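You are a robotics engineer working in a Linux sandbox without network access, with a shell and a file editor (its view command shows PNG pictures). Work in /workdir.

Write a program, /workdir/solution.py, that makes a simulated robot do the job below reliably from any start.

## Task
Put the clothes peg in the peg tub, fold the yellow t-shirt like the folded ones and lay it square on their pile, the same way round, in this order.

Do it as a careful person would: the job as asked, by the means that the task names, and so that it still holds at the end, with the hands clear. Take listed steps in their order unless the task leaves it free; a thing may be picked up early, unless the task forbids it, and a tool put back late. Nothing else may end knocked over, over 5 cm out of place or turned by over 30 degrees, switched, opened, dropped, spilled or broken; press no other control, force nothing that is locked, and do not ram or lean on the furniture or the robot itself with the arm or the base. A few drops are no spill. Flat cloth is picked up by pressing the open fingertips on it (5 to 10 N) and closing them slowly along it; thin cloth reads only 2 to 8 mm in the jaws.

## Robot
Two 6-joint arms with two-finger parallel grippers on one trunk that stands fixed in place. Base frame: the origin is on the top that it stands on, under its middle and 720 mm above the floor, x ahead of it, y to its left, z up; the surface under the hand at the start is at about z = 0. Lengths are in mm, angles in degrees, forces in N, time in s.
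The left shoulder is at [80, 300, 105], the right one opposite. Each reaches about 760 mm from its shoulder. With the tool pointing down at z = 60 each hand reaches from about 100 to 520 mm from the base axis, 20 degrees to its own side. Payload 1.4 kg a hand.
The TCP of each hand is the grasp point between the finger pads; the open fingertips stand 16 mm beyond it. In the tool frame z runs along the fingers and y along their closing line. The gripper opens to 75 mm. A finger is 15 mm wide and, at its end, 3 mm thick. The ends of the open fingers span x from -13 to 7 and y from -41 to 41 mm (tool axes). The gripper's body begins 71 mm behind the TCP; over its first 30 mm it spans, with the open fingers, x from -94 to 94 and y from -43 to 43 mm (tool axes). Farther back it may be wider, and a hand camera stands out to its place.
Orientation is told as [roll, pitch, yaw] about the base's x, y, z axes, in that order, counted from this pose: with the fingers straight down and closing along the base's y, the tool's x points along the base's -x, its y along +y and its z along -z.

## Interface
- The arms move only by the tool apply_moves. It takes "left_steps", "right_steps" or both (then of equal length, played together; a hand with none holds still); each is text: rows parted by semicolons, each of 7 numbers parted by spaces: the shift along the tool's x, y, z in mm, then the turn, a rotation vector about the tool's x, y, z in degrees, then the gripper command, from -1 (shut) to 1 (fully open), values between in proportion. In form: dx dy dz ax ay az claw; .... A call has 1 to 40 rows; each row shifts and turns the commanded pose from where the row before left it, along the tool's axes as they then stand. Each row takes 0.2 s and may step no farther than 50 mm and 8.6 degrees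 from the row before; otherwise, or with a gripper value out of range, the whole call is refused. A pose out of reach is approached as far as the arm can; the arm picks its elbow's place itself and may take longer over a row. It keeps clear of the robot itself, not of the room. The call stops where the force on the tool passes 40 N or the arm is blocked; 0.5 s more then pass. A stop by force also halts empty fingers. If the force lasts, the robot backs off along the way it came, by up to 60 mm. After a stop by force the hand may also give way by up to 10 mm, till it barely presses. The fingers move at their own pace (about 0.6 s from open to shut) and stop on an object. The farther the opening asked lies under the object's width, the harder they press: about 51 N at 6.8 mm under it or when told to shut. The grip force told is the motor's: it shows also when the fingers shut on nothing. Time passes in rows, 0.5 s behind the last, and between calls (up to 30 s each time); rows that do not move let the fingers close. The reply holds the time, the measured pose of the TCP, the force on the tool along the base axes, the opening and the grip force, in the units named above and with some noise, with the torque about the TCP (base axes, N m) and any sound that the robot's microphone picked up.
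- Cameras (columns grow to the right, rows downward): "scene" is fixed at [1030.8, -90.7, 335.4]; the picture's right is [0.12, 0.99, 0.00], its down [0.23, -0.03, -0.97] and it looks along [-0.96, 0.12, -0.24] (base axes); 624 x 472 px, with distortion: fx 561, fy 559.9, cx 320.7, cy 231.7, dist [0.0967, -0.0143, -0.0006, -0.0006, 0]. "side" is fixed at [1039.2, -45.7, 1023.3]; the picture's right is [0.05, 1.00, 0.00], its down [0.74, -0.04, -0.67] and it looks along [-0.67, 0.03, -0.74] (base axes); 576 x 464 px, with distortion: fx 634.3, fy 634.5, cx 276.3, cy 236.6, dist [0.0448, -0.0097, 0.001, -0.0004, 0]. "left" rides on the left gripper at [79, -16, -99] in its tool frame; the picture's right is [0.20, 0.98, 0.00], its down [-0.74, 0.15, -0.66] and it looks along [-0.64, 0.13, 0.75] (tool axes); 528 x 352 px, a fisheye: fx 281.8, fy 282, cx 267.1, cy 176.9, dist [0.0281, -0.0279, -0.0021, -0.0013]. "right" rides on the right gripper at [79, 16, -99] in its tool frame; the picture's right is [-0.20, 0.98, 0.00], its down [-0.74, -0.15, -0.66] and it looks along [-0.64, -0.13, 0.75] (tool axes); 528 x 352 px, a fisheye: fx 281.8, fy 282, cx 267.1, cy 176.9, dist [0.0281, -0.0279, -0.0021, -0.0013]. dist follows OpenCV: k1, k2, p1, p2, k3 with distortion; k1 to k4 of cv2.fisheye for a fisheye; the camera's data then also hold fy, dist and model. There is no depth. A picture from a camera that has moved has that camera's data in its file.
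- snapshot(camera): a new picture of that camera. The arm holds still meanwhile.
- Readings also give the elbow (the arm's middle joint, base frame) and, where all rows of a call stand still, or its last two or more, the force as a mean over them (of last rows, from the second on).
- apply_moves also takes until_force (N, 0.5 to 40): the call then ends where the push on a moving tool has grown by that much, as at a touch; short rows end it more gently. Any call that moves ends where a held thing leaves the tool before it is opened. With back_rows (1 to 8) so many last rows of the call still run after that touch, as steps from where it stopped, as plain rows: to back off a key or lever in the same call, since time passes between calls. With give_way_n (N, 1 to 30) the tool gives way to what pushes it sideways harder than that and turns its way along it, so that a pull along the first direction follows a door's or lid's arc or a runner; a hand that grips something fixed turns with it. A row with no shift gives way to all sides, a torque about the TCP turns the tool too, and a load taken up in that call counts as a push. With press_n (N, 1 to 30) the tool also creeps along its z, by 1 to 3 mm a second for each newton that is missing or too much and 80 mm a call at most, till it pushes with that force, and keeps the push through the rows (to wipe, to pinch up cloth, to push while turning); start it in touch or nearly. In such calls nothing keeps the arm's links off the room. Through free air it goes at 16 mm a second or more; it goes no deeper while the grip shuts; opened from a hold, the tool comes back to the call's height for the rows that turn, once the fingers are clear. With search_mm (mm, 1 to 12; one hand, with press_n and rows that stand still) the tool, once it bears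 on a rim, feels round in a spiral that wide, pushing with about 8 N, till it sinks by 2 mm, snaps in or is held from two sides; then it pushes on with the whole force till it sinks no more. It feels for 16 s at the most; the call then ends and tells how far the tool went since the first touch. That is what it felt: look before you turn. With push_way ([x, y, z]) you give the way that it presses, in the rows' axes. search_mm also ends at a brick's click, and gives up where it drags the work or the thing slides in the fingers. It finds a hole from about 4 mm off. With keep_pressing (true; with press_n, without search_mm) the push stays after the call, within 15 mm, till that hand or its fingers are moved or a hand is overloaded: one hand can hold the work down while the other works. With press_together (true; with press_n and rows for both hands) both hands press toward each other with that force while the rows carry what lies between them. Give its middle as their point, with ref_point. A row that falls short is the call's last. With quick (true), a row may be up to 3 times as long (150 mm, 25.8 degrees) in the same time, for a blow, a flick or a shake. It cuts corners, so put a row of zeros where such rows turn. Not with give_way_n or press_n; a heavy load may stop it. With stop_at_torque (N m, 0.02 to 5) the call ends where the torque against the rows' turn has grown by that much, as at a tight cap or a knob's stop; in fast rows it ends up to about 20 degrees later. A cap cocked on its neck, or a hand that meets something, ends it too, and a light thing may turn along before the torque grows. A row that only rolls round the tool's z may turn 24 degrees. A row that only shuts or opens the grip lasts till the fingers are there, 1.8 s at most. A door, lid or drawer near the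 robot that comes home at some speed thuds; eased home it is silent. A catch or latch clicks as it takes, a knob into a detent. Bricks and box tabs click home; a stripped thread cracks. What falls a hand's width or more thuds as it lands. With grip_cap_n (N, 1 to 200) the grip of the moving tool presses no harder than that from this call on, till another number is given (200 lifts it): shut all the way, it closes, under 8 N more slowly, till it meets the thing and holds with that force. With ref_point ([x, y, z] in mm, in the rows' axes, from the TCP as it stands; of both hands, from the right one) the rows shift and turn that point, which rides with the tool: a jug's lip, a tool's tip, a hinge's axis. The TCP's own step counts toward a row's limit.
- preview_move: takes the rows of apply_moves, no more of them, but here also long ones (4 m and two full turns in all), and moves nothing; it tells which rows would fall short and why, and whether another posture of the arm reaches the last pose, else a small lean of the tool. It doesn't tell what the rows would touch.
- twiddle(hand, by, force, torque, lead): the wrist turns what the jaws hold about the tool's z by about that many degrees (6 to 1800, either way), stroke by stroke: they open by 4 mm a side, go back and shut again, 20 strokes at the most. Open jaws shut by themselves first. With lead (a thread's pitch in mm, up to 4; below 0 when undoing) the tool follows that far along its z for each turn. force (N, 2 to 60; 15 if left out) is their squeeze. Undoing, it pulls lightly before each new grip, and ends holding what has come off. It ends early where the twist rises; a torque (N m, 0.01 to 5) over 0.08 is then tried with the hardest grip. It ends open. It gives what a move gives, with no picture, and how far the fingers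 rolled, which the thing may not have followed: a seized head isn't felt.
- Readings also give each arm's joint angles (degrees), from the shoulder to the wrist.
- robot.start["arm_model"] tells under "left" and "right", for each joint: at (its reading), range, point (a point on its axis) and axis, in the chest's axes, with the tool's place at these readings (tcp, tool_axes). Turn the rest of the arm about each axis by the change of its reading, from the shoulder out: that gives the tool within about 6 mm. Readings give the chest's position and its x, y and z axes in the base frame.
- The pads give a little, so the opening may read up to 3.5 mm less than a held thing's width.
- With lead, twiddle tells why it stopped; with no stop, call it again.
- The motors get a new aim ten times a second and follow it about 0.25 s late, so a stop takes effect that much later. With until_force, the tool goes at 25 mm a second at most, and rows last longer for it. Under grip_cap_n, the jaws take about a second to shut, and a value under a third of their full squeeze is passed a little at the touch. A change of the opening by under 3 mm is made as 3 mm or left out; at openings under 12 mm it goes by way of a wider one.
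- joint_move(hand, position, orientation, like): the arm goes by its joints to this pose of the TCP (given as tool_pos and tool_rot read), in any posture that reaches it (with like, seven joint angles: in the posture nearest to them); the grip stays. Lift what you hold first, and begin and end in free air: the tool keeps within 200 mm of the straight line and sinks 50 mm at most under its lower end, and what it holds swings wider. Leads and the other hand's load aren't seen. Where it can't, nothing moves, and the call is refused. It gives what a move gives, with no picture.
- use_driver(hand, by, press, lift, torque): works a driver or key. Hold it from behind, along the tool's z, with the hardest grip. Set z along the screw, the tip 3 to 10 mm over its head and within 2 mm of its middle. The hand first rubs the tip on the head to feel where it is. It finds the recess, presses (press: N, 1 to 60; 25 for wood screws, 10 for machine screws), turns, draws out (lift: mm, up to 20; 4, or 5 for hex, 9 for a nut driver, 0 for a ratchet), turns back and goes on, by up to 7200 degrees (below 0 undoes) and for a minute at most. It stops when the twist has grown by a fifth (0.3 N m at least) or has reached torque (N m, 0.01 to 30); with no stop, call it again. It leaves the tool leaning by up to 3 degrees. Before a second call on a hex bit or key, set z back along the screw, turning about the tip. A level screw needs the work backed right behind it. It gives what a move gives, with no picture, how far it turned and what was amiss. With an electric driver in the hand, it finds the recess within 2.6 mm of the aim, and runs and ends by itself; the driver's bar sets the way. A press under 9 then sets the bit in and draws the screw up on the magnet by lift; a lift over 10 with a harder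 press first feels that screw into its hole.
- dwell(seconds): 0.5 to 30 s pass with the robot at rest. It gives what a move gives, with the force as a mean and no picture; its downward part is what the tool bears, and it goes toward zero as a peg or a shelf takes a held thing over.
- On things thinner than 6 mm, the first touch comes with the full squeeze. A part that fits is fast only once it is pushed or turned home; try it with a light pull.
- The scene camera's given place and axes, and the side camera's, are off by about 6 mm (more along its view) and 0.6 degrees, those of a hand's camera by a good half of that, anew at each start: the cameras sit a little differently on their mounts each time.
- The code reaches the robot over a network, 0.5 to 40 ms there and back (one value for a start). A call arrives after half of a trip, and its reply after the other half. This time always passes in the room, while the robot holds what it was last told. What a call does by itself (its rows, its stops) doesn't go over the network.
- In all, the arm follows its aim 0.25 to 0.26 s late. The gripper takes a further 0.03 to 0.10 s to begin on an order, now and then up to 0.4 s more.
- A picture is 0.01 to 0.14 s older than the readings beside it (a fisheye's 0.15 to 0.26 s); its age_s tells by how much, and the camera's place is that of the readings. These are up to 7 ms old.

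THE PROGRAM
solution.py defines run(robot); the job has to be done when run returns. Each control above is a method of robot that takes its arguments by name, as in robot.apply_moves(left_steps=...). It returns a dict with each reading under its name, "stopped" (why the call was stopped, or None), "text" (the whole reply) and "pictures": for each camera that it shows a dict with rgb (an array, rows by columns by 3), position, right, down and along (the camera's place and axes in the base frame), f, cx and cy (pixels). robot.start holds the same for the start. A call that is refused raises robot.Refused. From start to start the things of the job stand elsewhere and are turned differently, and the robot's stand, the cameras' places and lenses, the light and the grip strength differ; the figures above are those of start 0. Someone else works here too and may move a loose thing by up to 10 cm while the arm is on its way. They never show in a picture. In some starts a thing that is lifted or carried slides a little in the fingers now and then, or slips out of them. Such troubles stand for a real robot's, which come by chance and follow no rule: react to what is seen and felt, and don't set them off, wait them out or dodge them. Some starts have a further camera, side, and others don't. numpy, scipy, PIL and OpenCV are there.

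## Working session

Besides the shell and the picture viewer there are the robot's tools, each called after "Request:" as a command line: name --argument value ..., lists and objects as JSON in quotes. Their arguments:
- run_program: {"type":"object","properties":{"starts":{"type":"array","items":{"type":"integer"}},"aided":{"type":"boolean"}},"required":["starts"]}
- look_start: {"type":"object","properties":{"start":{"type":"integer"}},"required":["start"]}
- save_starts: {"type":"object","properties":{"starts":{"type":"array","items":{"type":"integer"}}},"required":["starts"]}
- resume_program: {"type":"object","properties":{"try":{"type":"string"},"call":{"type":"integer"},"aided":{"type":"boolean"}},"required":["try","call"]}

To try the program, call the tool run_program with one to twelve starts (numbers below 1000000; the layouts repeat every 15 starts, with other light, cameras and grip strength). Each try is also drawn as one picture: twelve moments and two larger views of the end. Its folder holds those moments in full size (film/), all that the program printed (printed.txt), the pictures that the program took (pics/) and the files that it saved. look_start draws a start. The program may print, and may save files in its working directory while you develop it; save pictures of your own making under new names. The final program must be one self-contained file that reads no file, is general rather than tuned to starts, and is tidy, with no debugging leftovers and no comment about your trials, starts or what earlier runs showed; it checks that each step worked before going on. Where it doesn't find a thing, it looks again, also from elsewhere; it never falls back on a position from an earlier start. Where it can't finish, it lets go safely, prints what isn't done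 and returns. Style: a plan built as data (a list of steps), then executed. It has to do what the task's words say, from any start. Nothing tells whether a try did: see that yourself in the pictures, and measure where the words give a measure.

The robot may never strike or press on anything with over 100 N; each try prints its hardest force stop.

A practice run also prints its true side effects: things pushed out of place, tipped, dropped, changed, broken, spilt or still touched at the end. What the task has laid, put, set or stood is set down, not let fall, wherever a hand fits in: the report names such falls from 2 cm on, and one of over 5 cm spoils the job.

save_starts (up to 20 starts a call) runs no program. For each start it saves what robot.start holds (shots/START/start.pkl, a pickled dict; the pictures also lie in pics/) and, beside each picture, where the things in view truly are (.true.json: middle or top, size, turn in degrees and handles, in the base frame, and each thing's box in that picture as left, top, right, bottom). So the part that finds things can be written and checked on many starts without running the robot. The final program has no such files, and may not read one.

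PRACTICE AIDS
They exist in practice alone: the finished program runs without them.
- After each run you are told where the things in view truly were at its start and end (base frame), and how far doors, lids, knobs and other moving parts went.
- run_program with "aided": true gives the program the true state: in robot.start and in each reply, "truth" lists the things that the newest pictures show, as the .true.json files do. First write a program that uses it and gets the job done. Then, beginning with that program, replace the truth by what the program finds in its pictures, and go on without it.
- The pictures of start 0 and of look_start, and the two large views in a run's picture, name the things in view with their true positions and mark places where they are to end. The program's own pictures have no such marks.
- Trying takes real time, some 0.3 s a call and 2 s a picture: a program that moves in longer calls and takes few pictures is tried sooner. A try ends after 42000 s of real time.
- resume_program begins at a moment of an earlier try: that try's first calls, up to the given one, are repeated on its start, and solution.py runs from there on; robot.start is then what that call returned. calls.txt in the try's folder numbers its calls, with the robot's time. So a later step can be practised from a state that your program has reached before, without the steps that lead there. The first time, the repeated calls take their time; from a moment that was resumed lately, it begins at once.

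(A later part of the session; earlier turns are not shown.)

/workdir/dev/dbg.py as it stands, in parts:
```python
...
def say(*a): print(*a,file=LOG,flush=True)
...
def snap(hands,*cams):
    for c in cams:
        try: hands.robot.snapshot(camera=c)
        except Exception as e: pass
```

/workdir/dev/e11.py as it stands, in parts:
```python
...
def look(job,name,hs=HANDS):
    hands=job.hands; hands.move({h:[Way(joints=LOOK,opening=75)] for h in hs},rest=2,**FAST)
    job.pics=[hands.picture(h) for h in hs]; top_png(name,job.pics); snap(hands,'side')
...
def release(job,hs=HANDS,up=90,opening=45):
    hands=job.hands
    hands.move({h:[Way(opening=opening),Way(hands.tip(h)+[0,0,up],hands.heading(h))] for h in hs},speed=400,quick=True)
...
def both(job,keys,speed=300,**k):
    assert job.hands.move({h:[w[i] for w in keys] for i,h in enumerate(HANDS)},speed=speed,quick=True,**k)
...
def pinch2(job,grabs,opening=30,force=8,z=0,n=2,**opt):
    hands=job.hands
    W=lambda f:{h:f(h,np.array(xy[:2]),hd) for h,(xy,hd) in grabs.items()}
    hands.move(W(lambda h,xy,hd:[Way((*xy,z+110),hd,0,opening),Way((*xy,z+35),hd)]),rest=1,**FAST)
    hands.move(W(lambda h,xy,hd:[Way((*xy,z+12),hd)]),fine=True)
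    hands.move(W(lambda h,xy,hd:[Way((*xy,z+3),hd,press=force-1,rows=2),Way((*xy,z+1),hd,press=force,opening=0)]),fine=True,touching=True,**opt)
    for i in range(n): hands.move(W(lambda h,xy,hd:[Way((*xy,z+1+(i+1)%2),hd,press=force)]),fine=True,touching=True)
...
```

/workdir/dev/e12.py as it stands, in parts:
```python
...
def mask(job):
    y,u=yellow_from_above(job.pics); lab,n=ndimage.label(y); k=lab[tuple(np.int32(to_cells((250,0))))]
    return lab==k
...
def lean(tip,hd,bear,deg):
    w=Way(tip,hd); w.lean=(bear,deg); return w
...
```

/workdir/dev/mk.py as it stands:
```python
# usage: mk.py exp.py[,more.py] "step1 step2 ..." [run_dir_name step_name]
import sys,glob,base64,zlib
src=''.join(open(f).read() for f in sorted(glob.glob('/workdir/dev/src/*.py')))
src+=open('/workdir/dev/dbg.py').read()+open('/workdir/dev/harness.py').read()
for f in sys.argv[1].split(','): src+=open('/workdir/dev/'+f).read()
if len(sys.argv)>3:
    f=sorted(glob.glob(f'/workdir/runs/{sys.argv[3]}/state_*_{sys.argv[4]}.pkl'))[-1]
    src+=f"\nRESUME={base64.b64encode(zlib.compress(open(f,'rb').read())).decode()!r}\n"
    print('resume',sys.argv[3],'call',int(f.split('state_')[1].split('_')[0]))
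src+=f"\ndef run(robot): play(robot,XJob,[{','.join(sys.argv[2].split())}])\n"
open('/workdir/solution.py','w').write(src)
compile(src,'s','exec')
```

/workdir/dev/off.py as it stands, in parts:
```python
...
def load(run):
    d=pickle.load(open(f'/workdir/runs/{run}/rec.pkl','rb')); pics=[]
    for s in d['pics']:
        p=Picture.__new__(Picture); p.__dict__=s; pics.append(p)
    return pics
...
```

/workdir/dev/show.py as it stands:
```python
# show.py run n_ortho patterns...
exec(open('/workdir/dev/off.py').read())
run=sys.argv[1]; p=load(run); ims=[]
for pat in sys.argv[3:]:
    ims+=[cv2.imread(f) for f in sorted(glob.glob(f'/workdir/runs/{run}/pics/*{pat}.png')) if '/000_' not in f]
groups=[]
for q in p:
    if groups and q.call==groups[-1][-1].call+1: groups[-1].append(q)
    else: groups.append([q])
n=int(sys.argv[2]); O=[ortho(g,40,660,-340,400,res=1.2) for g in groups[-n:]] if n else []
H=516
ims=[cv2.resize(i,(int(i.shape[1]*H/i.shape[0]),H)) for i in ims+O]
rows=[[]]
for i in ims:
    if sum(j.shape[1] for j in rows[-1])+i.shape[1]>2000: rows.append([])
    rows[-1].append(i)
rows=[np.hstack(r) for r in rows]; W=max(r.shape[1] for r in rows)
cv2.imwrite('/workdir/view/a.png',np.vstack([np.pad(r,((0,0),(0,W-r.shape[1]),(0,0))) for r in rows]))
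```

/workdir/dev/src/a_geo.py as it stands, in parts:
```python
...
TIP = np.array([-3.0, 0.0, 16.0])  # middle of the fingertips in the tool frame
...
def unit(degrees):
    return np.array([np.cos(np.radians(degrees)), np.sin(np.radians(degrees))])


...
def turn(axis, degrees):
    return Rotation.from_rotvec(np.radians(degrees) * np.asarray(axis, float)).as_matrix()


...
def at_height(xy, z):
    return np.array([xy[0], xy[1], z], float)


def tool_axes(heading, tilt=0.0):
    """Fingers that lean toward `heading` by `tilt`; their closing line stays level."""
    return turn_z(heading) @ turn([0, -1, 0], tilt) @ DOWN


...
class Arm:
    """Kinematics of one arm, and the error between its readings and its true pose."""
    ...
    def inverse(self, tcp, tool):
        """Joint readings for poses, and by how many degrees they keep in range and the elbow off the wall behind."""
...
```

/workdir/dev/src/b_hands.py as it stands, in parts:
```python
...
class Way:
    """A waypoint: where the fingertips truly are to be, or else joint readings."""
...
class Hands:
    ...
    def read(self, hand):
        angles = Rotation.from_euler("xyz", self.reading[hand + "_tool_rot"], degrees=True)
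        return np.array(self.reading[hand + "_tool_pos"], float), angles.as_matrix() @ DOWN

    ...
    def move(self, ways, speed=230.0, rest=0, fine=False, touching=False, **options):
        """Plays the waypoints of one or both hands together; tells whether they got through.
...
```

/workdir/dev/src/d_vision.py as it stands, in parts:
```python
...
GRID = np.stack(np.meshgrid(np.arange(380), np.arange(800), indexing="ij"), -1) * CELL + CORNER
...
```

View /workdir/view/a.png

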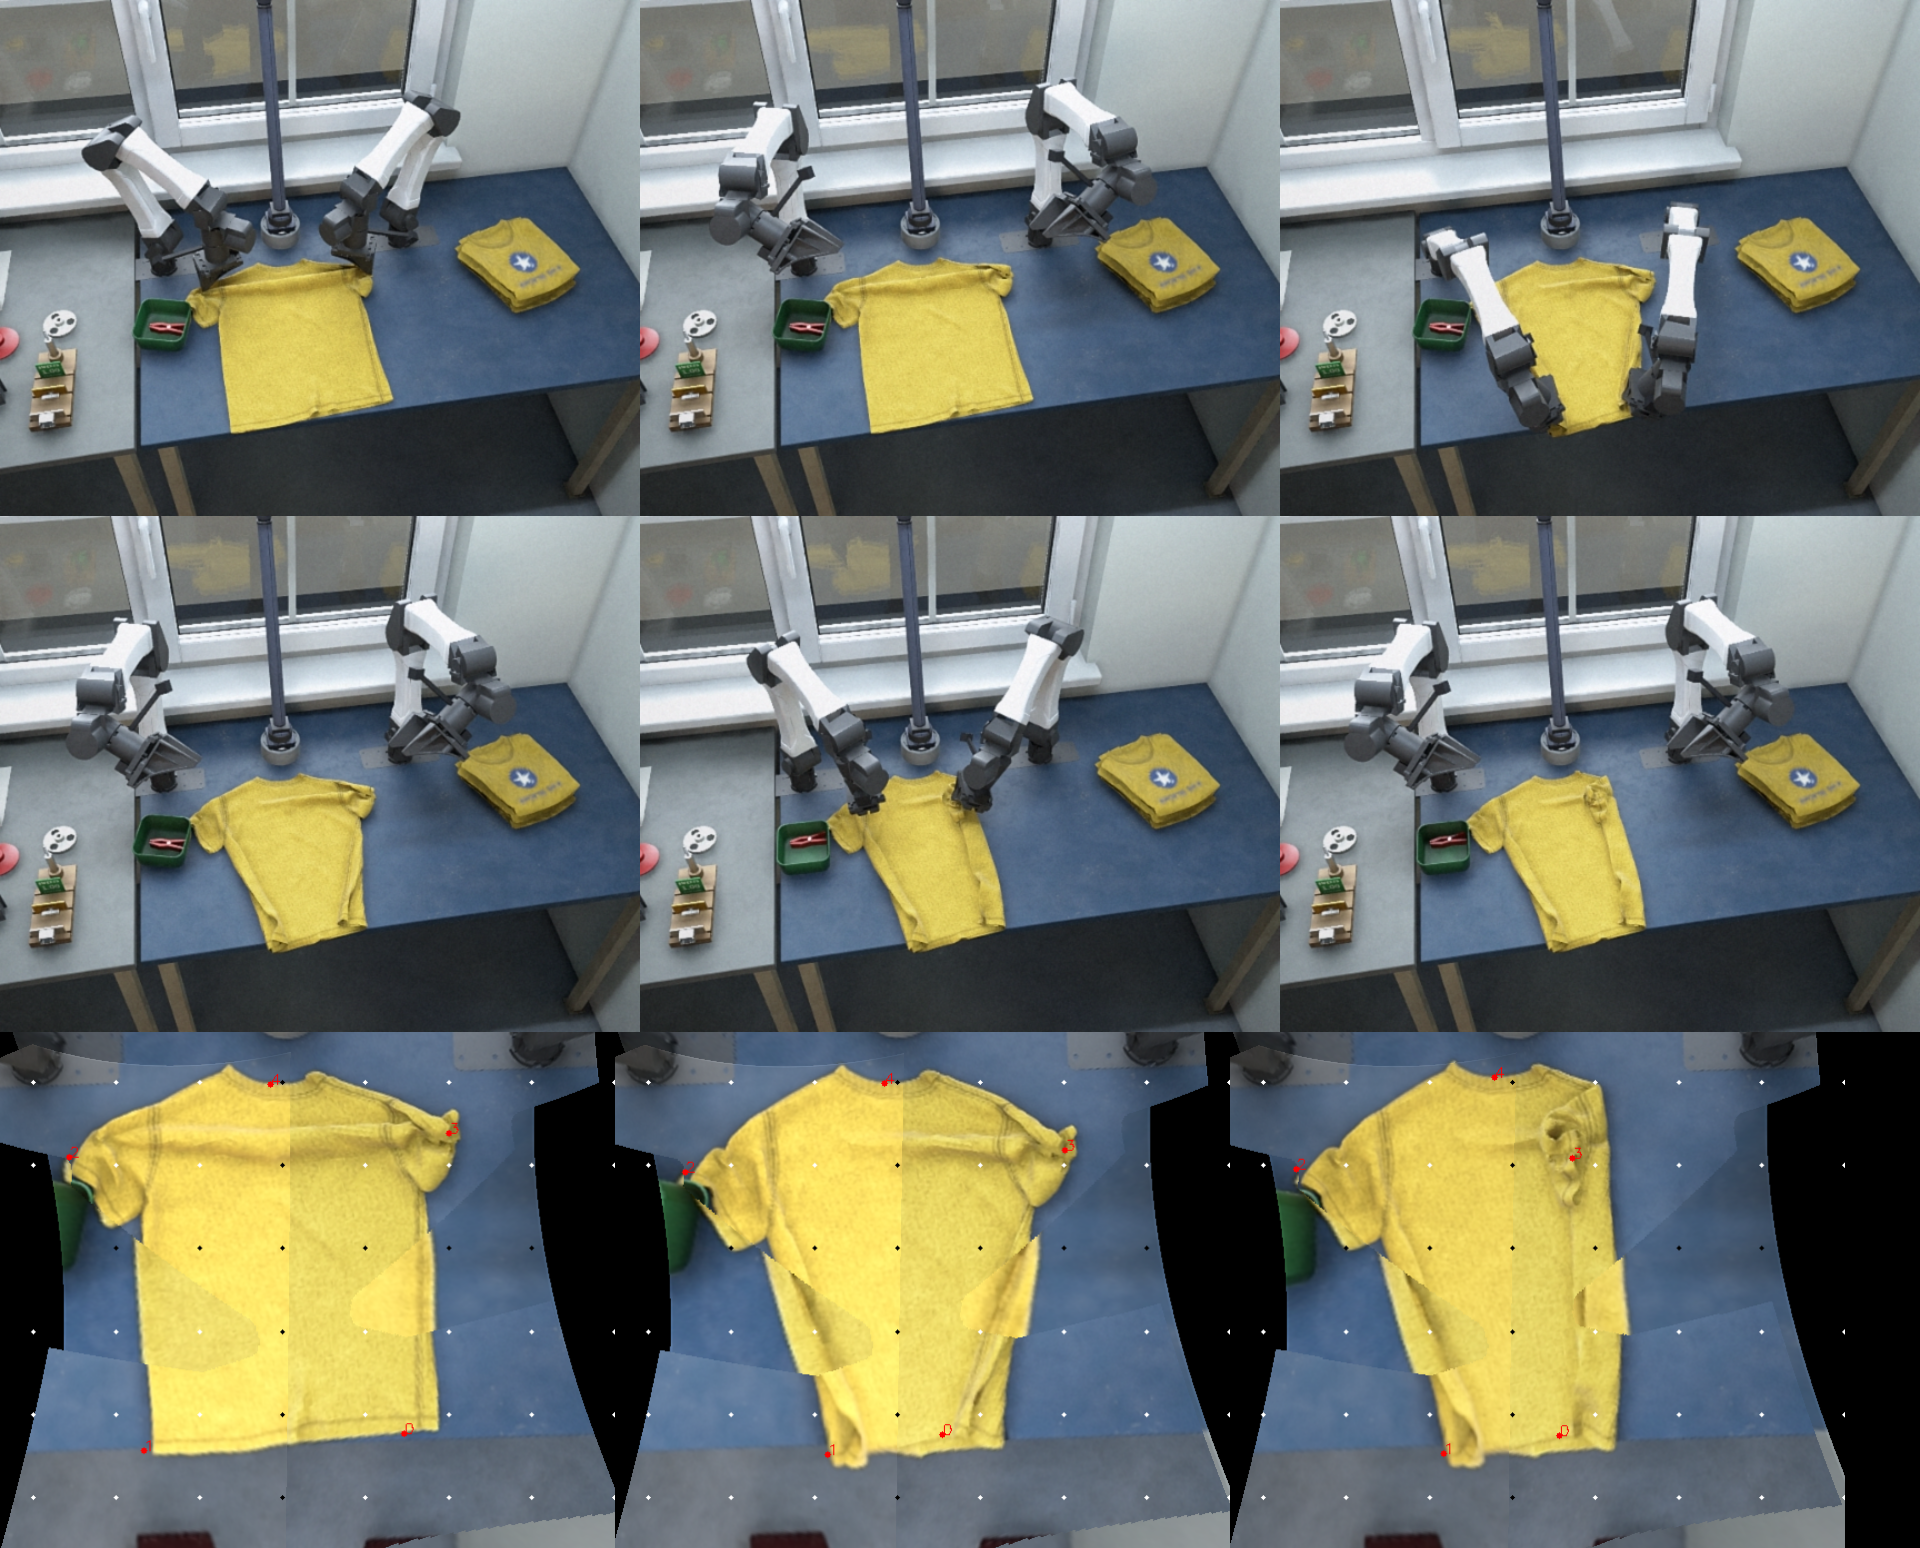

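```bash
cd /workdir; cat >> dev/e12.py <<'E'
def sleeve_r(job):
    hands=job.hands; h='right'; g=np.array([200,-208]); f=-108; R=f-g[1]
    pinch2(job,{h:(g,-25)},n=0)
    W=lambda a,z=None,d=0:lean((g[0],f-R*a,R*.9*np.sqrt(1-a*a)**1.3 if z is None else z),-np.interp(a,[0,1],[0,25]),90,d)
    hands.move({h:[W(.7),W(0,d=15),W(-.6,d=28),W(-1,24,30),Way(opening=25),W(-.7,90,30)]},speed=160,quick=True)
    look(job,'strip')
def half2(job):
    hands=job.hands; m=mask(job); P=GRID[m]
    xn=np.percentile(P[:,0],.3); row=P[abs(P[:,0]-510)<10]; yl,yr=row[:,1].max(),row[:,1].min(); say('neck',xn,'edges',yl,yr,'far',P[:,0].max())
    top=P[abs(P[:,0]-xn-70)<10]; yt=(top[:,1].max()+top[:,1].min())/2; yc=(yl+yr)/2; s=(yl-yr)/2-12
    xg=515; xf=2*(xn+238)-xg-12
    pinch2(job,{'left':((xg,yc+s),-10),'right':((xg,yc-s),10)},n=0,opening=40,z=1)
    L=(xg-xf)/2
    def W(x,z,t):
        y=np.interp(x,[xf,xg],[yt,yc]); return (Way((x,y+s-4,z),-5,t),Way((x,y-s+4,z),5,t))
    both(job,[W(xg-35,70,5),W(xg-L*.7,L*.75,25),W(xg-L*1.2,L*.72,35),W(xf+45,75,35),W(xf,30,30)],speed=200); snap(hands,'side')
    release(job,opening=30); look(job,'half')
E
python3 dev/mk.py e11.py,e12.py "sleeve_r half2" 028_start12 sleeves3
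```

```text
resume 028_start12 call 123
```

Request:
resume_program --try "028_start12" --call 123 --aided true

```text
start 12: the program ran to its end; ended at 176 s after 21 calls; force stops 2, the hardest at 55 N; side effects: none; picture: runs/029_start12/film.png
truly, at the start (base frame, mm): clothes peg middle [420.0, -144.0, 9.0], turned -140.0 degrees; tub top [239.0, -137.0, 4.0], turned 77.0 degrees; yellow t-shirt middle [257.0, 174.0, 26.0], its own corners (two of the hem, then the upper outer ends) [[303.0, 212.0, 6.0], [292.0, 160.0, 2.0], [238.0, 203.0, 1.0], [302.0, 35.0, 7.0]], the middle of its top edge [230.0, 126.0, 2.0], 20% lying open; peg tub middle [239.0, -137.0, 25.0], turned 77.0 degrees; price sign middle [363.0, -535.0, 48.0], turned 90.0 degrees; coin plate middle [415.0, -535.0, 38.0], turned 90.0 degrees; parts block middle [383.0, -535.0, 24.0], turned 90.0 degrees; centre rod middle [310.0, -535.0, 70.0], turned 90.0 degrees; chute plate middle [475.0, -535.0, 35.0], turned 90.0 degrees; dosing wheel middle [213.0, -535.0, 21.0], turned 90.0 degrees; folded yellow t-shirt middle [204.0, 546.0, 31.0], turned 112.0 degrees; folded yellow t-shirt middle [208.0, 552.0, 52.0], turned 111.0 degrees; folded yellow t-shirt middle [207.0, 551.0, 10.0], turned 109.0 degrees; coin box middle [392.0, -661.0, 51.0], turned 105.0 degrees; domed lid middle [248.0, -665.0, 24.0], turned 90.0 degrees
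truly, at the end (base frame, mm): clothes peg middle [256.0, -291.0, 13.0], turned -88.0 degrees; tub top [285.0, -298.0, 4.0], turned 85.0 degrees; yellow t-shirt middle [178.0, -12.0, 15.0], its own corners (two of the hem, then the upper outer ends) [[117.0, 52.0, 61.0], [148.0, -65.0, 42.0], [163.0, -73.0, 21.0], [166.0, 65.0, 21.0]], the middle of its top edge [66.0, -18.0, 2.0], 27% lying open; peg tub middle [285.0, -298.0, 25.0], turned 85.0 degrees; centre rod middle [310.0, -535.0, 70.0], turned 90.0 degrees; price sign middle [363.0, -535.0, 48.0], turned 90.0 degrees
```

```bash
cd /workdir; cat runs/029_start12/log.txt | cut -c1-260 | tail -22; python3 dev/show.py 029_start12 2 side
```

```text
== sleeve_r
[124 116s 154+1.8] pinch2  stops so far: 2, the hardest at 55 N |r [204,-208,34]e[4,0,-1] h-25 t1 lv0.6 F[1,-1,1] op30.3/0 T [[525,57,13],[547,-83,16],[205,-260,2],[192,72,26]] [94,-21,2]
[125 118s 155+0.7] pinch2  stops so far: 2, the hardest at 55 N |r [199,-208,14]e[-1,0,2] h-25 t0 lv-0.1 F[0,-2,4] op30.3/0 T [[525,57,13],[547,-83,16],[205,-260,2],[192,72,26]] [94,-21,2]
[126 132s 156+1.6] pinch2  stops so far: 2, the hardest at 55 N |r [199,-208,1]e[-1,0,0] h-25 t1 lv-0.8 F[0,-1,6] op2.7/8 T [[525,56,13],[544,-86,15],[199,-251,2],[192,72,26]] [94,-21,2]
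[127 161s 160+3.6] sleeve_r  stops so far: 2, the hardest at 55 N |r [199,-38,85]e[-1,0,-5] h0 t29 lv29.4 F[-3,0,-3] op24.6/0 T [[525,56,13],[538,-55,10],[195,-67,31],[192,72,26]] [93,-20,2]
[128 164s 162+1.7] look  stops so far: 2, the hardest at 55 N |l [341,200,323] h98 t59 lv-32.3 F[0,0,-1] op74.7/0 |r [346,-180,343] h-94 t64 lv40.3 F[-1,1,-1] op74.4/0 T [[525,56,13],[538,-55,10],[195,-67,31],[192,72,26]] [93,-20,2]
== half2
neck 88.0 edges 124.0 -92.0 far 560.0
[132 171s 164+2.5] pinch2  stops so far: 2, the hardest at 55 N |l [519,111,27]e[4,-1,-9] h-10 t10 lv-0.0 F[-3,1,-4] op39.6/0 |r [512,-79,20]e[-3,1,-16] h10 t9 lv-1.2 F[2,1,-1] op39.6/0 T [[524,56,13],[538,-55,10],[195,-67,31],[192,72,26]] [93,-20,2]
[133 175s 165+0.7] pinch2  stops so far: 2, the hardest at 55 N |l [513,113,24]e[-2,1,11] h-10 t8 lv-0.1 F[-12,4,-3] op39.6/0 |r [524,-73,40]e[9,7,27] h11 t15 lv1.3 F[11,4,3] op39.6/0 T [[525,56,13],[538,-55,10],[195,-67,31],[192,72,26]] [93,-20,2]
[134 189s 166+1.7] pinch2  stops so far: 2, the hardest at 55 N |l [513,107,3]e[-2,-5,1] h-10 t6 lv-1.3 F[-3,2,6] op2.7/57 |r [515,-77,2]e[0,3,0] h10 t10 lv0.9 F[0,2,9] op4.2/57 T [[531,64,10],[536,-74,18],[195,-67,31],[195,69,27]] [94,-20,2]
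[136 237s 171+4.5] both  stops so far: 2, the hardest at 55 N |l [124,94,31]e[-1,-1,1] h-5 t30 lv-0.4 F[1,0,2] op2.4/57 |r [126,-90,31]e[1,-1,1] h5 t30 lv0.1 F[1,-5,-2] op4.2/57 T [[140,72,56],[143,-75,48],[161,-74,21],[164,66,19]] [67,-18,2]
[140 256s 174+2.7] release  left hand out of reach, approached as far as the arm can: row 1 (row 1: the arm would meet the other arm; short by 46.0 mm and 13.0 degrees) stops so far: 2, the hardest at 55 N |l [122,100,79]e[-2,6,-43] h-5 t13 lv1.0 F[-2,1,-2] op
[141 257s 176+1.9] look  stops so far: 2, the hardest at 55 N |l [343,196,317] h99 t60 lv-31.8 F[0,1,1] op75.0/0 |r [341,-188,343] h-94 t64 lv39.7 F[1,0,0] op75.0/0 T [[117,52,61],[148,-65,42],[163,-73,21],[166,65,21]] [66,-18,2]
```

View /workdir/view/a.png

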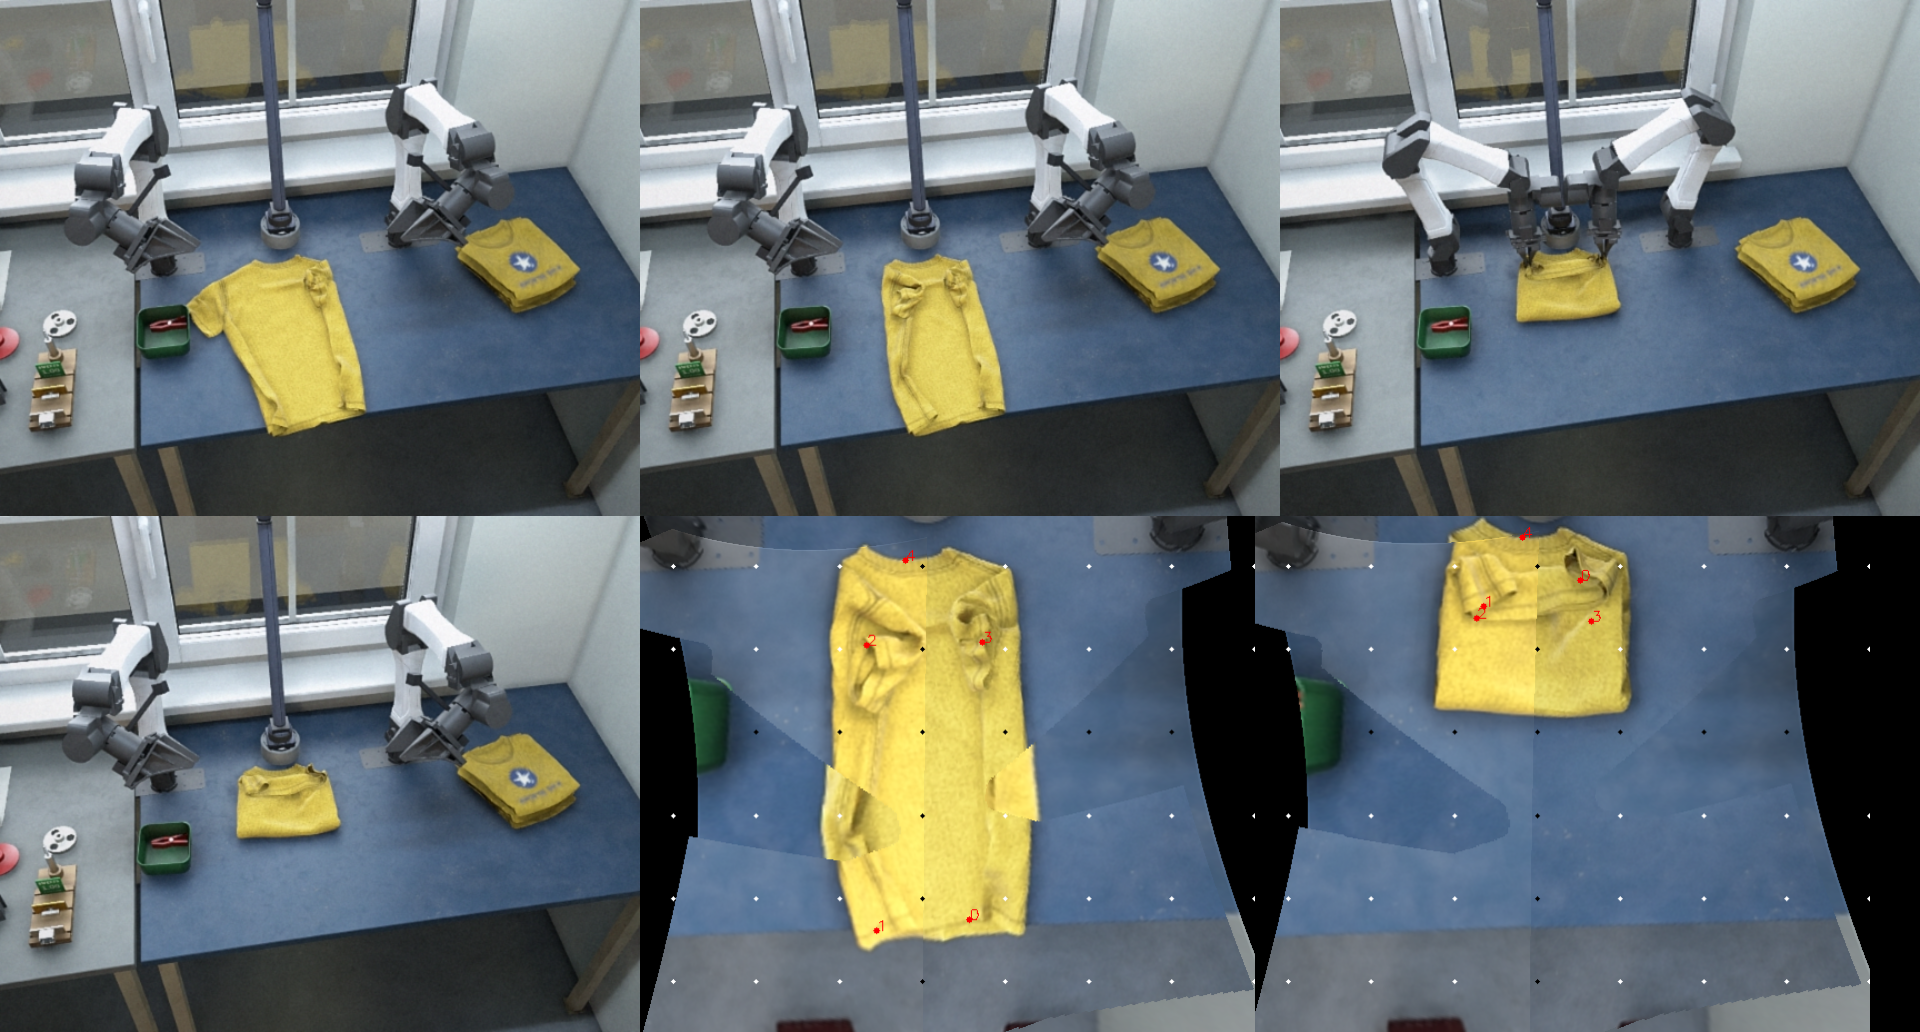

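```bash
cd /workdir; cat > /tmp/k.py <<'E'
exec(open('/workdir/dev/off.py').read())
import json
st=pickle.load(open('/workdir/shots/12/start.pkl','rb'))
A=Arm(st['arm_model']['left'],np.array(st['chest position'])); print(A.range,A.links,A.hand)
def rng(tip,hd):
    ph=np.arange(-100,101,5); T=np.array([turn(at_height(unit(hd),0),p)@tool_axes(hd) for p in ph])
    ok=A.inverse(np.array(tip)-T@TIP,T)[1]>3
    return (int(ph[ok].min()),int(ph[ok].max())) if ok.any() else None
print('check',(turn(at_height(unit(0),0),30)@tool_axes(0))[:,2])
piles={0:(222,584,101),1:(256,515,115),2:(237,533,70),3:(198,532,85),4:(244,624,60),5:(213,570,120),6:(315,529,81),7:(285,341,65),9:(301,643,73),10:(177,630,87),12:(208,552,111),13:(345,590,109),14:(323,239,94)}
for s,(x,y,yaw) in piles.items():
    c=np.array([x,y]); a=yaw-90; d=unit(a); n=unit(a+90)
    print(s,'T2',[rng((*(c+k*n),z),a) for k,z in((107,310),(0,190),(-100,85))],'T1',[rng((*(c+k*d),z),a+90) for k,z in((-120,320),(0,200),(115,85))],'T4',[rng((*(c+k*d),z),a+90) for k,z in((120,320),(0,200),(-115,85))])
print('grasp side',rng((165,105,5),0),rng((230,105,5),0),'fold',rng((265,0,5),-90),'collar',rng((70,0,5),-90),rng((150,0,5),-90))
E
python3 /tmp/k.py
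```

```text
[[-148.  173.]
 [ -88.  118.]
 [   2.  175.]
 [ -88.   88.]
 [   2.  178.]
 [-118.  118.]] (263.9780483297806, 252.29128007127, 74.0282047485105) [ 4.39189779e+01 -6.80112494e-02  1.66222468e+02]
check [ 0.         0.5       -0.8660254]
0 T2 [(45, 100), (15, 90), (-20, 85)] T1 [None, (-90, -25), (-90, 0)] T4 [(-100, -50), (-90, -25), (-55, 25)]
1 T2 [(60, 90), None, (-45, 50)] T1 [None, (-95, -15), (-85, 0)] T4 [(-100, -40), (-95, -15), (-50, 20)]
2 T2 [(35, 100), (10, 55), (-20, 85)] T1 [None, None, (-85, 10)] T4 [(-85, -70), None, (-40, 55)]
3 T2 [(35, 100), (15, 90), (-20, 85)] T1 [None, None, (-85, 10)] T4 [(-95, -55), None, (-50, 50)]
4 T2 [(40, 100), (15, 95), (-15, 45)] T1 [None, None, (-70, 5)] T4 [None, None, (-5, 75)]
5 T2 [(50, 95), (25, 80), (-35, 65)] T1 [None, (-95, -15), (-85, 0)] T4 [(-100, -40), (-95, -15), (-40, 20)]
6 T2 [(45, 100), (15, 90), (-20, 85)] T1 [None, (-90, -25), (-90, -5)] T4 [(-100, -50), (-90, -25), (-75, 25)]
7 T2 [(50, 95), (25, 60), (-40, 55)] T1 [None, (-85, -20), (-85, 10)] T4 [(-100, -40), (-85, -20), (-65, 30)]
9 T2 [(50, 100), (20, 95), (-10, 85)] T1 [None, None, (-90, -20)] T4 [(-90, -75), None, (-20, 5)]
10 T2 [(40, 100), (15, 95), (-15, 75)] T1 [None, None, (-85, 0)] T4 [(-90, -70), None, (-35, 45)]
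12 T2 [(45, 100), (20, 85), (-30, 70)] T1 [None, (-90, -20), (-85, 0)] T4 [(-100, -45), (-90, -20), (-40, 25)]
13 T2 [(65, 95), (45, 85), (-10, 65)] T1 [(-95, -50), (-95, -20), (-90, -15)] T4 [(-100, -50), (-95, -20), (-85, 10)]
14 T2 [None, None, (-85, 15)] T1 [None, (-30, -15), (-80, 5)] T4 [(-100, -35), (-30, -15), (0, 15)]
grasp side (-70, 40) (-85, 35) fold (-25, 85) collar (-60, 50) (-45, 75)
```

```bash
cd /workdir; ls; ls dev dev/src runs; wc -l dev/*.py dev/src/*.py; cat dev/src/a_geo.py
```

```text
dev
pics
runs
shots
solution.py
start0
view
dev:
ba1.py
ba2.py
cam.py
chk1.py
dbg.py
e1.py
e10.py
e11.py
e12.py
e2.py
e3.py
e4.py
e5.py
e6.py
e7.py
e8.py
e9.py
fit1.py
fit2.py
harness.py
kin.py
lib0.py
lib1.py
lib2.py
lib3.py
lib4.py
looks.py
mk.py
mont.py
off.py
poses.py
poses2.py
pv.py
show.py
src
t_ik.py

dev/src:
a_geo.py
b_hands.py
c_calib.py
d_vision.py

runs:
002_start14
003_start15
004_start15
005_start15
006_start15
007_start11
007_start15
007_start8
008_start15
009_start12
009_start15
009_start18
010_start18
011_start12
011_start15
011_start18
012_start14
013_start12
013_start15
014_start12
014_start15
014_start22
015_start12
015_start15
016_start12
017_start12
018_start12
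019_start12
020_start12
021_start12
022_start12
023_start12
024_start12
025_start12
026_start12
027_start12
028_start12
029_start12
    56 dev/ba1.py
    55 dev/ba2.py
    21 dev/cam.py
    27 dev/chk1.py
    50 dev/dbg.py
    13 dev/e1.py
    21 dev/e10.py
   155 dev/e11.py
   114 dev/e12.py
    23 dev/e2.py
    10 dev/e3.py
    10 dev/e4.py
    20 dev/e5.py
    18 dev/e6.py
    23 dev/e7.py
    20 dev/e8.py
    18 dev/e9.py
    45 dev/fit1.py
    31 dev/fit2.py
    27 dev/harness.py
    42 dev/kin.py
    97 dev/lib0.py
   127 dev/lib1.py
   148 dev/lib2.py
    40 dev/lib3.py
    13 dev/lib4.py
    27 dev/looks.py
    12 dev/mk.py
    12 dev/mont.py
    21 dev/off.py
    38 dev/poses.py
    41 dev/poses2.py
    14 dev/pv.py
    18 dev/show.py
    15 dev/t_ik.py
   243 dev/src/a_geo.py
   176 dev/src/b_hands.py
   125 dev/src/c_calib.py
    63 dev/src/d_vision.py
  2029 total
"""Put the clothes peg in its tub, then fold the yellow t-shirt and lay it on the pile."""
import re
from dataclasses import dataclass, replace

import cv2
import numpy as np
from scipy import ndimage, optimize
from scipy.spatial import cKDTree
from scipy.spatial.transform import Rotation

HANDS = ("left", "right")
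DOWN = np.diag([-1.0, 1.0, -1.0])  # tool axes with the fingers down, closing along y
TIP = np.array([-3.0, 0.0, 16.0])  # middle of the fingertips in the tool frame
OPEN = 75.0
BEHIND = -70.0  # the elbows stay ahead of this
MARGIN = 3.0  # degrees that the joints keep from their limits


class Trouble(Exception):
    """A step did not work."""


# ---------------------------------------------------------------- geometry

def unit(degrees):
    return np.array([np.cos(np.radians(degrees)), np.sin(np.radians(degrees))])


def bearing(v):
    return float(np.degrees(np.arctan2(v[1], v[0])))


def wrap(degrees, period=360.0):
    return (degrees + period / 2) % period - period / 2


def norm(v):
    return float(np.linalg.norm(v))


def turn(axis, degrees):
    return Rotation.from_rotvec(np.radians(degrees) * np.asarray(axis, float)).as_matrix()


def turn_z(degrees):
    return turn([0, 0, 1], degrees)


def rotation_vector(matrix):
    return Rotation.from_matrix(matrix).as_rotvec()


def cross_matrix(v):
    return np.cross(np.eye(3), np.asarray(v)[..., None, :])


def at_height(xy, z):
    return np.array([xy[0], xy[1], z], float)


def tool_axes(heading, tilt=0.0):
    """Fingers that lean toward `heading` by `tilt`; their closing line stays level."""
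    return turn_z(heading) @ turn([0, -1, 0], tilt) @ DOWN


class Picture:
    """A picture with its camera's place, axes and lens."""

    def __init__(self, data):
        self.rgb = np.asarray(data["rgb"])
        self.position = np.array(data["position"], float)
        self.axes = np.array([data["right"], data["down"], data["along"]], float)
        self.focal = np.array([data["f"], data.get("fy", data["f"])])
        self.centre = np.array([data["cx"], data["cy"]])
        self.dist = np.r_[data.get("dist", []), np.zeros(5)][:4]

    def correct(self, error):
        self.position = self.position + error[:3]
        self.axes = self.axes @ Rotation.from_rotvec(error[3:]).as_matrix().T

    def stretch(self, angle):
        return 1 + np.polyval(np.r_[self.dist[::-1], 0], angle * angle)

    def project(self, points):
        d = (np.asarray(points, float) - self.position) @ self.axes.T
        radius = np.hypot(d[..., 0], d[..., 1]) + 1e-9
        angle = np.arctan2(radius, d[..., 2])
        pixels = d[..., :2] * (angle * self.stretch(angle) / radius)[..., None] * self.focal + self.centre
        pixels[angle > 1.08] = -100
        return pixels

    def rays(self, pixels):
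        xy = (np.asarray(pixels, float) - self.centre) / self.focal
        radius = angle = np.linalg.norm(xy, axis=-1) + 1e-9
        for _ in range(8):
            angle = radius / self.stretch(angle)
        local = np.concatenate([xy * (np.sin(angle) / radius)[..., None], np.cos(angle)[..., None]], -1)
        return local @ self.axes

    def on_level(self, pixels, z):
        rays = self.rays(pixels)
        return (self.position + rays * ((z - self.position[2]) / rays[..., 2:]))[..., :2]


# ---------------------------------------------------------------- the arms

class Arm:
    """Kinematics of one arm, and the error between its readings and its true pose."""

    # Spread of the errors: joint zeros, joint sag, base shift and lean, camera mount.
    SPREAD = np.r_[0.025, 0.012, 0.015, 0.04, 0.04, 0.04, 0.001, 0.001, 0.004, 0.006,
                   1.5, 1.5, 2.0, 0.005, 0.01, 4.0, 4.0, 4.0, 0.004, 0.004, 0.004]
    STIFFNESS = 1000 * np.array([100, 100, 100, 28, 15, 15])  # N mm per radian
    USUAL = np.r_[np.zeros(6), 0.001, 0.0, 0.006, 0.012, np.zeros(11)]

    def __init__(self, model, chest):
        used = [i for i, axis in enumerate(model["axis"]) if norm(axis) > 0.5]
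        self.used = used
        self.at = np.array(model["at"])[used]
        self.range = np.array(model["range"])[used]
        self.points = np.array(model["point"])[used] + chest
        self.axes = np.array([np.array(model["axis"][i]) / norm(model["axis"][i]) for i in used])
        self.tcp = np.array(model["tcp"]) + chest
        self.tool = Rotation.from_matrix(np.array(model["tool_axes"]).T).as_matrix()
        self.base = self.points[0, :2]
        self.sign = np.sign(self.axes[0, 2])
        shoulder, elbow, wrist, swivel, roll = self.points[1:]
        centre = roll + self.axes[5] * ((swivel - roll) @ self.axes[5])
        self.shoulder = np.array([norm(shoulder[:2] - self.base), shoulder[2]])
        self.links = norm(elbow - shoulder), norm(wrist - elbow), norm(centre - wrist)
        self.crook = np.degrees(np.arccos((wrist - elbow)[2] / self.links[1])) - self.at[1] - self.at[2]
        self.hand = self.tool.T @ (self.tcp - centre)
        self.errors = self.USUAL.copy()

    def azimuth(self, xy):
        return bearing(np.asarray(xy)[:2] - self.base)

    def radius(self, xy):
        return norm(np.asarray(xy)[:2] - self.base)

    def forward(self, joints):
        """TCP, tool axes, joint points and joint axes at these readings."""
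        rotation, shift, points, axes = np.eye(3), np.zeros(3), [], []
        for point, axis, angle in zip(self.points, self.axes, np.asarray(joints) - self.at):
            points.append(rotation @ point + shift)
            axes.append(rotation @ axis)
            step = turn(axis, angle)
            shift = rotation @ (point - step @ point) + shift
            rotation = rotation @ step
        return rotation @ self.tcp + shift, rotation @ self.tool, np.array(points), np.array(axes)

    def inverse(self, tcp, tool):
        """Joint readings for poses, and by how many degrees they keep in range and the elbow off the wall behind."""
        centre = tcp - tool @ self.hand - at_height(self.base, 0)
        azimuth = np.arctan2(centre[..., 1], centre[..., 0])
        cos, sin = np.cos(azimuth)[..., None], np.sin(azimuth)[..., None]
        out, left, up = tool[..., 0, :] * cos + tool[..., 1, :] * sin, tool[..., 1, :] * cos - tool[..., 0, :] * sin, tool[..., 2, :]
        pitch = np.arctan2(out[..., 2], up[..., 2]) % (2 * np.pi)
        level = out * np.cos(pitch)[..., None] - up * np.sin(pitch)[..., None]
        roll = np.arctan2(-level[..., 1], level[..., 0])
        upper, fore, wrist = self.links
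        reach = np.hypot(centre[..., 0], centre[..., 1]) - wrist * np.sin(pitch) - self.shoulder[0]
        rise = centre[..., 2] - wrist * np.cos(pitch) - self.shoulder[1]
        cosine = (reach ** 2 + rise ** 2 - upper ** 2 - fore ** 2) / (2 * upper * fore)
        bend = np.arccos(np.clip(cosine, -1, 1))
        lift = np.arctan2(reach, rise) - np.arctan2(fore * np.sin(bend), upper + fore * np.cos(bend))
        elbow = self.base[0] + (self.shoulder[0] + upper * np.sin(lift)) * np.cos(azimuth)
        joints = np.stack([self.sign * azimuth, lift, bend, pitch - lift - bend,
                           -self.sign * np.arcsin(np.clip(left[..., 2], -1, 1)), self.sign * roll], -1)
        joints = np.degrees(joints) + [0, 0, -self.crook, self.crook, 90, 0]
        margin = np.minimum(joints - self.range[:, 0], self.range[:, 1] - joints).min(-1)
        return joints, np.min([margin, 200 * (0.995 - cosine), (elbow - BEHIND) / 4, 115 - np.degrees(abs(azimuth))], 0)

    def yielding(self, joints, point, force):
        """How far the soft joints let a point on the tool shift and turn under a force."""
        _, _, points, axes = self.forward(joints)
        shifts = np.cross(axes, point - points)
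        angles = shifts @ force / self.STIFFNESS
        return np.r_[angles @ shifts, angles @ axes]

    def error_basis(self, joints, point, camera):
        """How each error shifts and turns a point that rides on the tool."""
        tcp, tool, points, axes = self.forward(joints)
        by_joint = np.vstack([np.cross(axes, point - points).T, axes.T])
        parts = [(points[1] + points[2]) / 2, (points[2] + points[3]) / 2, *points[3:], tcp - 90 * tool[:, 2]]
        weights = np.array([10, 7, 3.5, 3.5, 3.5, 6]) / 1000
        torques = [sum(w * np.cross(part - points[j], [0, 0, -1]) @ axes[j]
                       for w, part, link in zip(weights, parts, (1, 2, 2, 3, 4, 5)) if link >= j)
                   for j in range(1, 5)]
        by_base = np.block([[np.eye(3), -cross_matrix(point - at_height(self.base, 0))], [np.zeros((3, 3)), np.eye(3)]])
        by_mount = np.kron(np.eye(2), tool) * camera
        return np.hstack([by_joint, by_joint[:, 1:5] * (np.array(torques) - [5, 5, 0.5, 0]), by_base[:, :5], by_mount])

    def error(self, joints, point, camera=False):
        return self.error_basis(joints, point, camera) @ self.errors

    def true_pose(self, tcp, tool):
        error = self.error(self.inverse(tcp, tool)[0], tcp)
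        return tcp + error[:3], Rotation.from_rotvec(error[3:]).as_matrix() @ tool

    def read_pose(self, tcp, tool):
        """What the readings show when the tool truly has this pose."""
        pose = tcp, tool
        for _ in range(2):
            error = self.error(self.inverse(*pose)[0], pose[0])
            pose = tcp - error[:3], Rotation.from_rotvec(-error[3:]).as_matrix() @ tool
        return pose

    def within_reach(self, tcp, tool):
        """The pose, leaned and if need be shifted outward or inward no more than the joints ask for."""
        if self.inverse(tcp, tool)[1] > MARGIN:
            return tcp, tool
        outward = at_height(unit(self.azimuth(tcp)), 0)
        leans = np.r_[-60:120:2.0]
        tools = Rotation.from_rotvec(np.radians(leans)[:, None] * np.cross(outward, [0, 0, 1])).as_matrix() @ tool
        for shifts in np.zeros(1), np.r_[-150:250:5.0]:
            places = tcp + shifts[:, None, None] * outward
            margins = self.inverse(places, np.broadcast_to(tools, (len(shifts), *tools.shape)))[1]
            cost = np.abs(leans) + 5 * np.abs(shifts)[:, None] + 1000 * np.maximum(MARGIN - margins, 0)
            if margins.max() > MARGIN:
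                break
        shift, lean = np.unravel_index(cost.argmin(), cost.shape)
        return places[shift, 0], tools[lean]

    def least_tilt(self, tip, heading, tilt):
        """The tilt nearest above the given one that reaches a place with the closing line level, or None."""
        tilts = tilt + np.r_[0:46:2.0]
        tools = turn_z(heading) @ Rotation.from_rotvec(np.radians(tilts)[:, None] * [0, -1, 0]).as_matrix() @ DOWN
        fine = self.inverse(tip - tools @ TIP, tools)[1] > MARGIN + 2
        return tilts[fine][0] if fine.any() else None

    def blend(self, start, end, share):
        """A pose part of the way along a straight line, turned as the wrist can follow."""
        def split(tcp, tool):
            local = turn_z(-self.azimuth(tcp)) @ tool
            axis = np.cross([0, 0, -1], local[:, 2])
            swing = axis * np.arctan2(norm(axis), -local[2, 2]) / (norm(axis) + 1e-12)
            rest = Rotation.from_rotvec(-swing).as_matrix() @ local @ DOWN
            return np.r_[swing, bearing(rest[:, 0])]
        tcp = start[0] + (end[0] - start[0]) * share
        mix = split(*start) * (1 - share) + split(*end) * share
        tool = turn_z(self.azimuth(tcp)) @ Rotation.from_rotvec(mix[:3]).as_matrix() @ turn_z(mix[3]) @ DOWN
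        return self.within_reach(tcp, tool)
```

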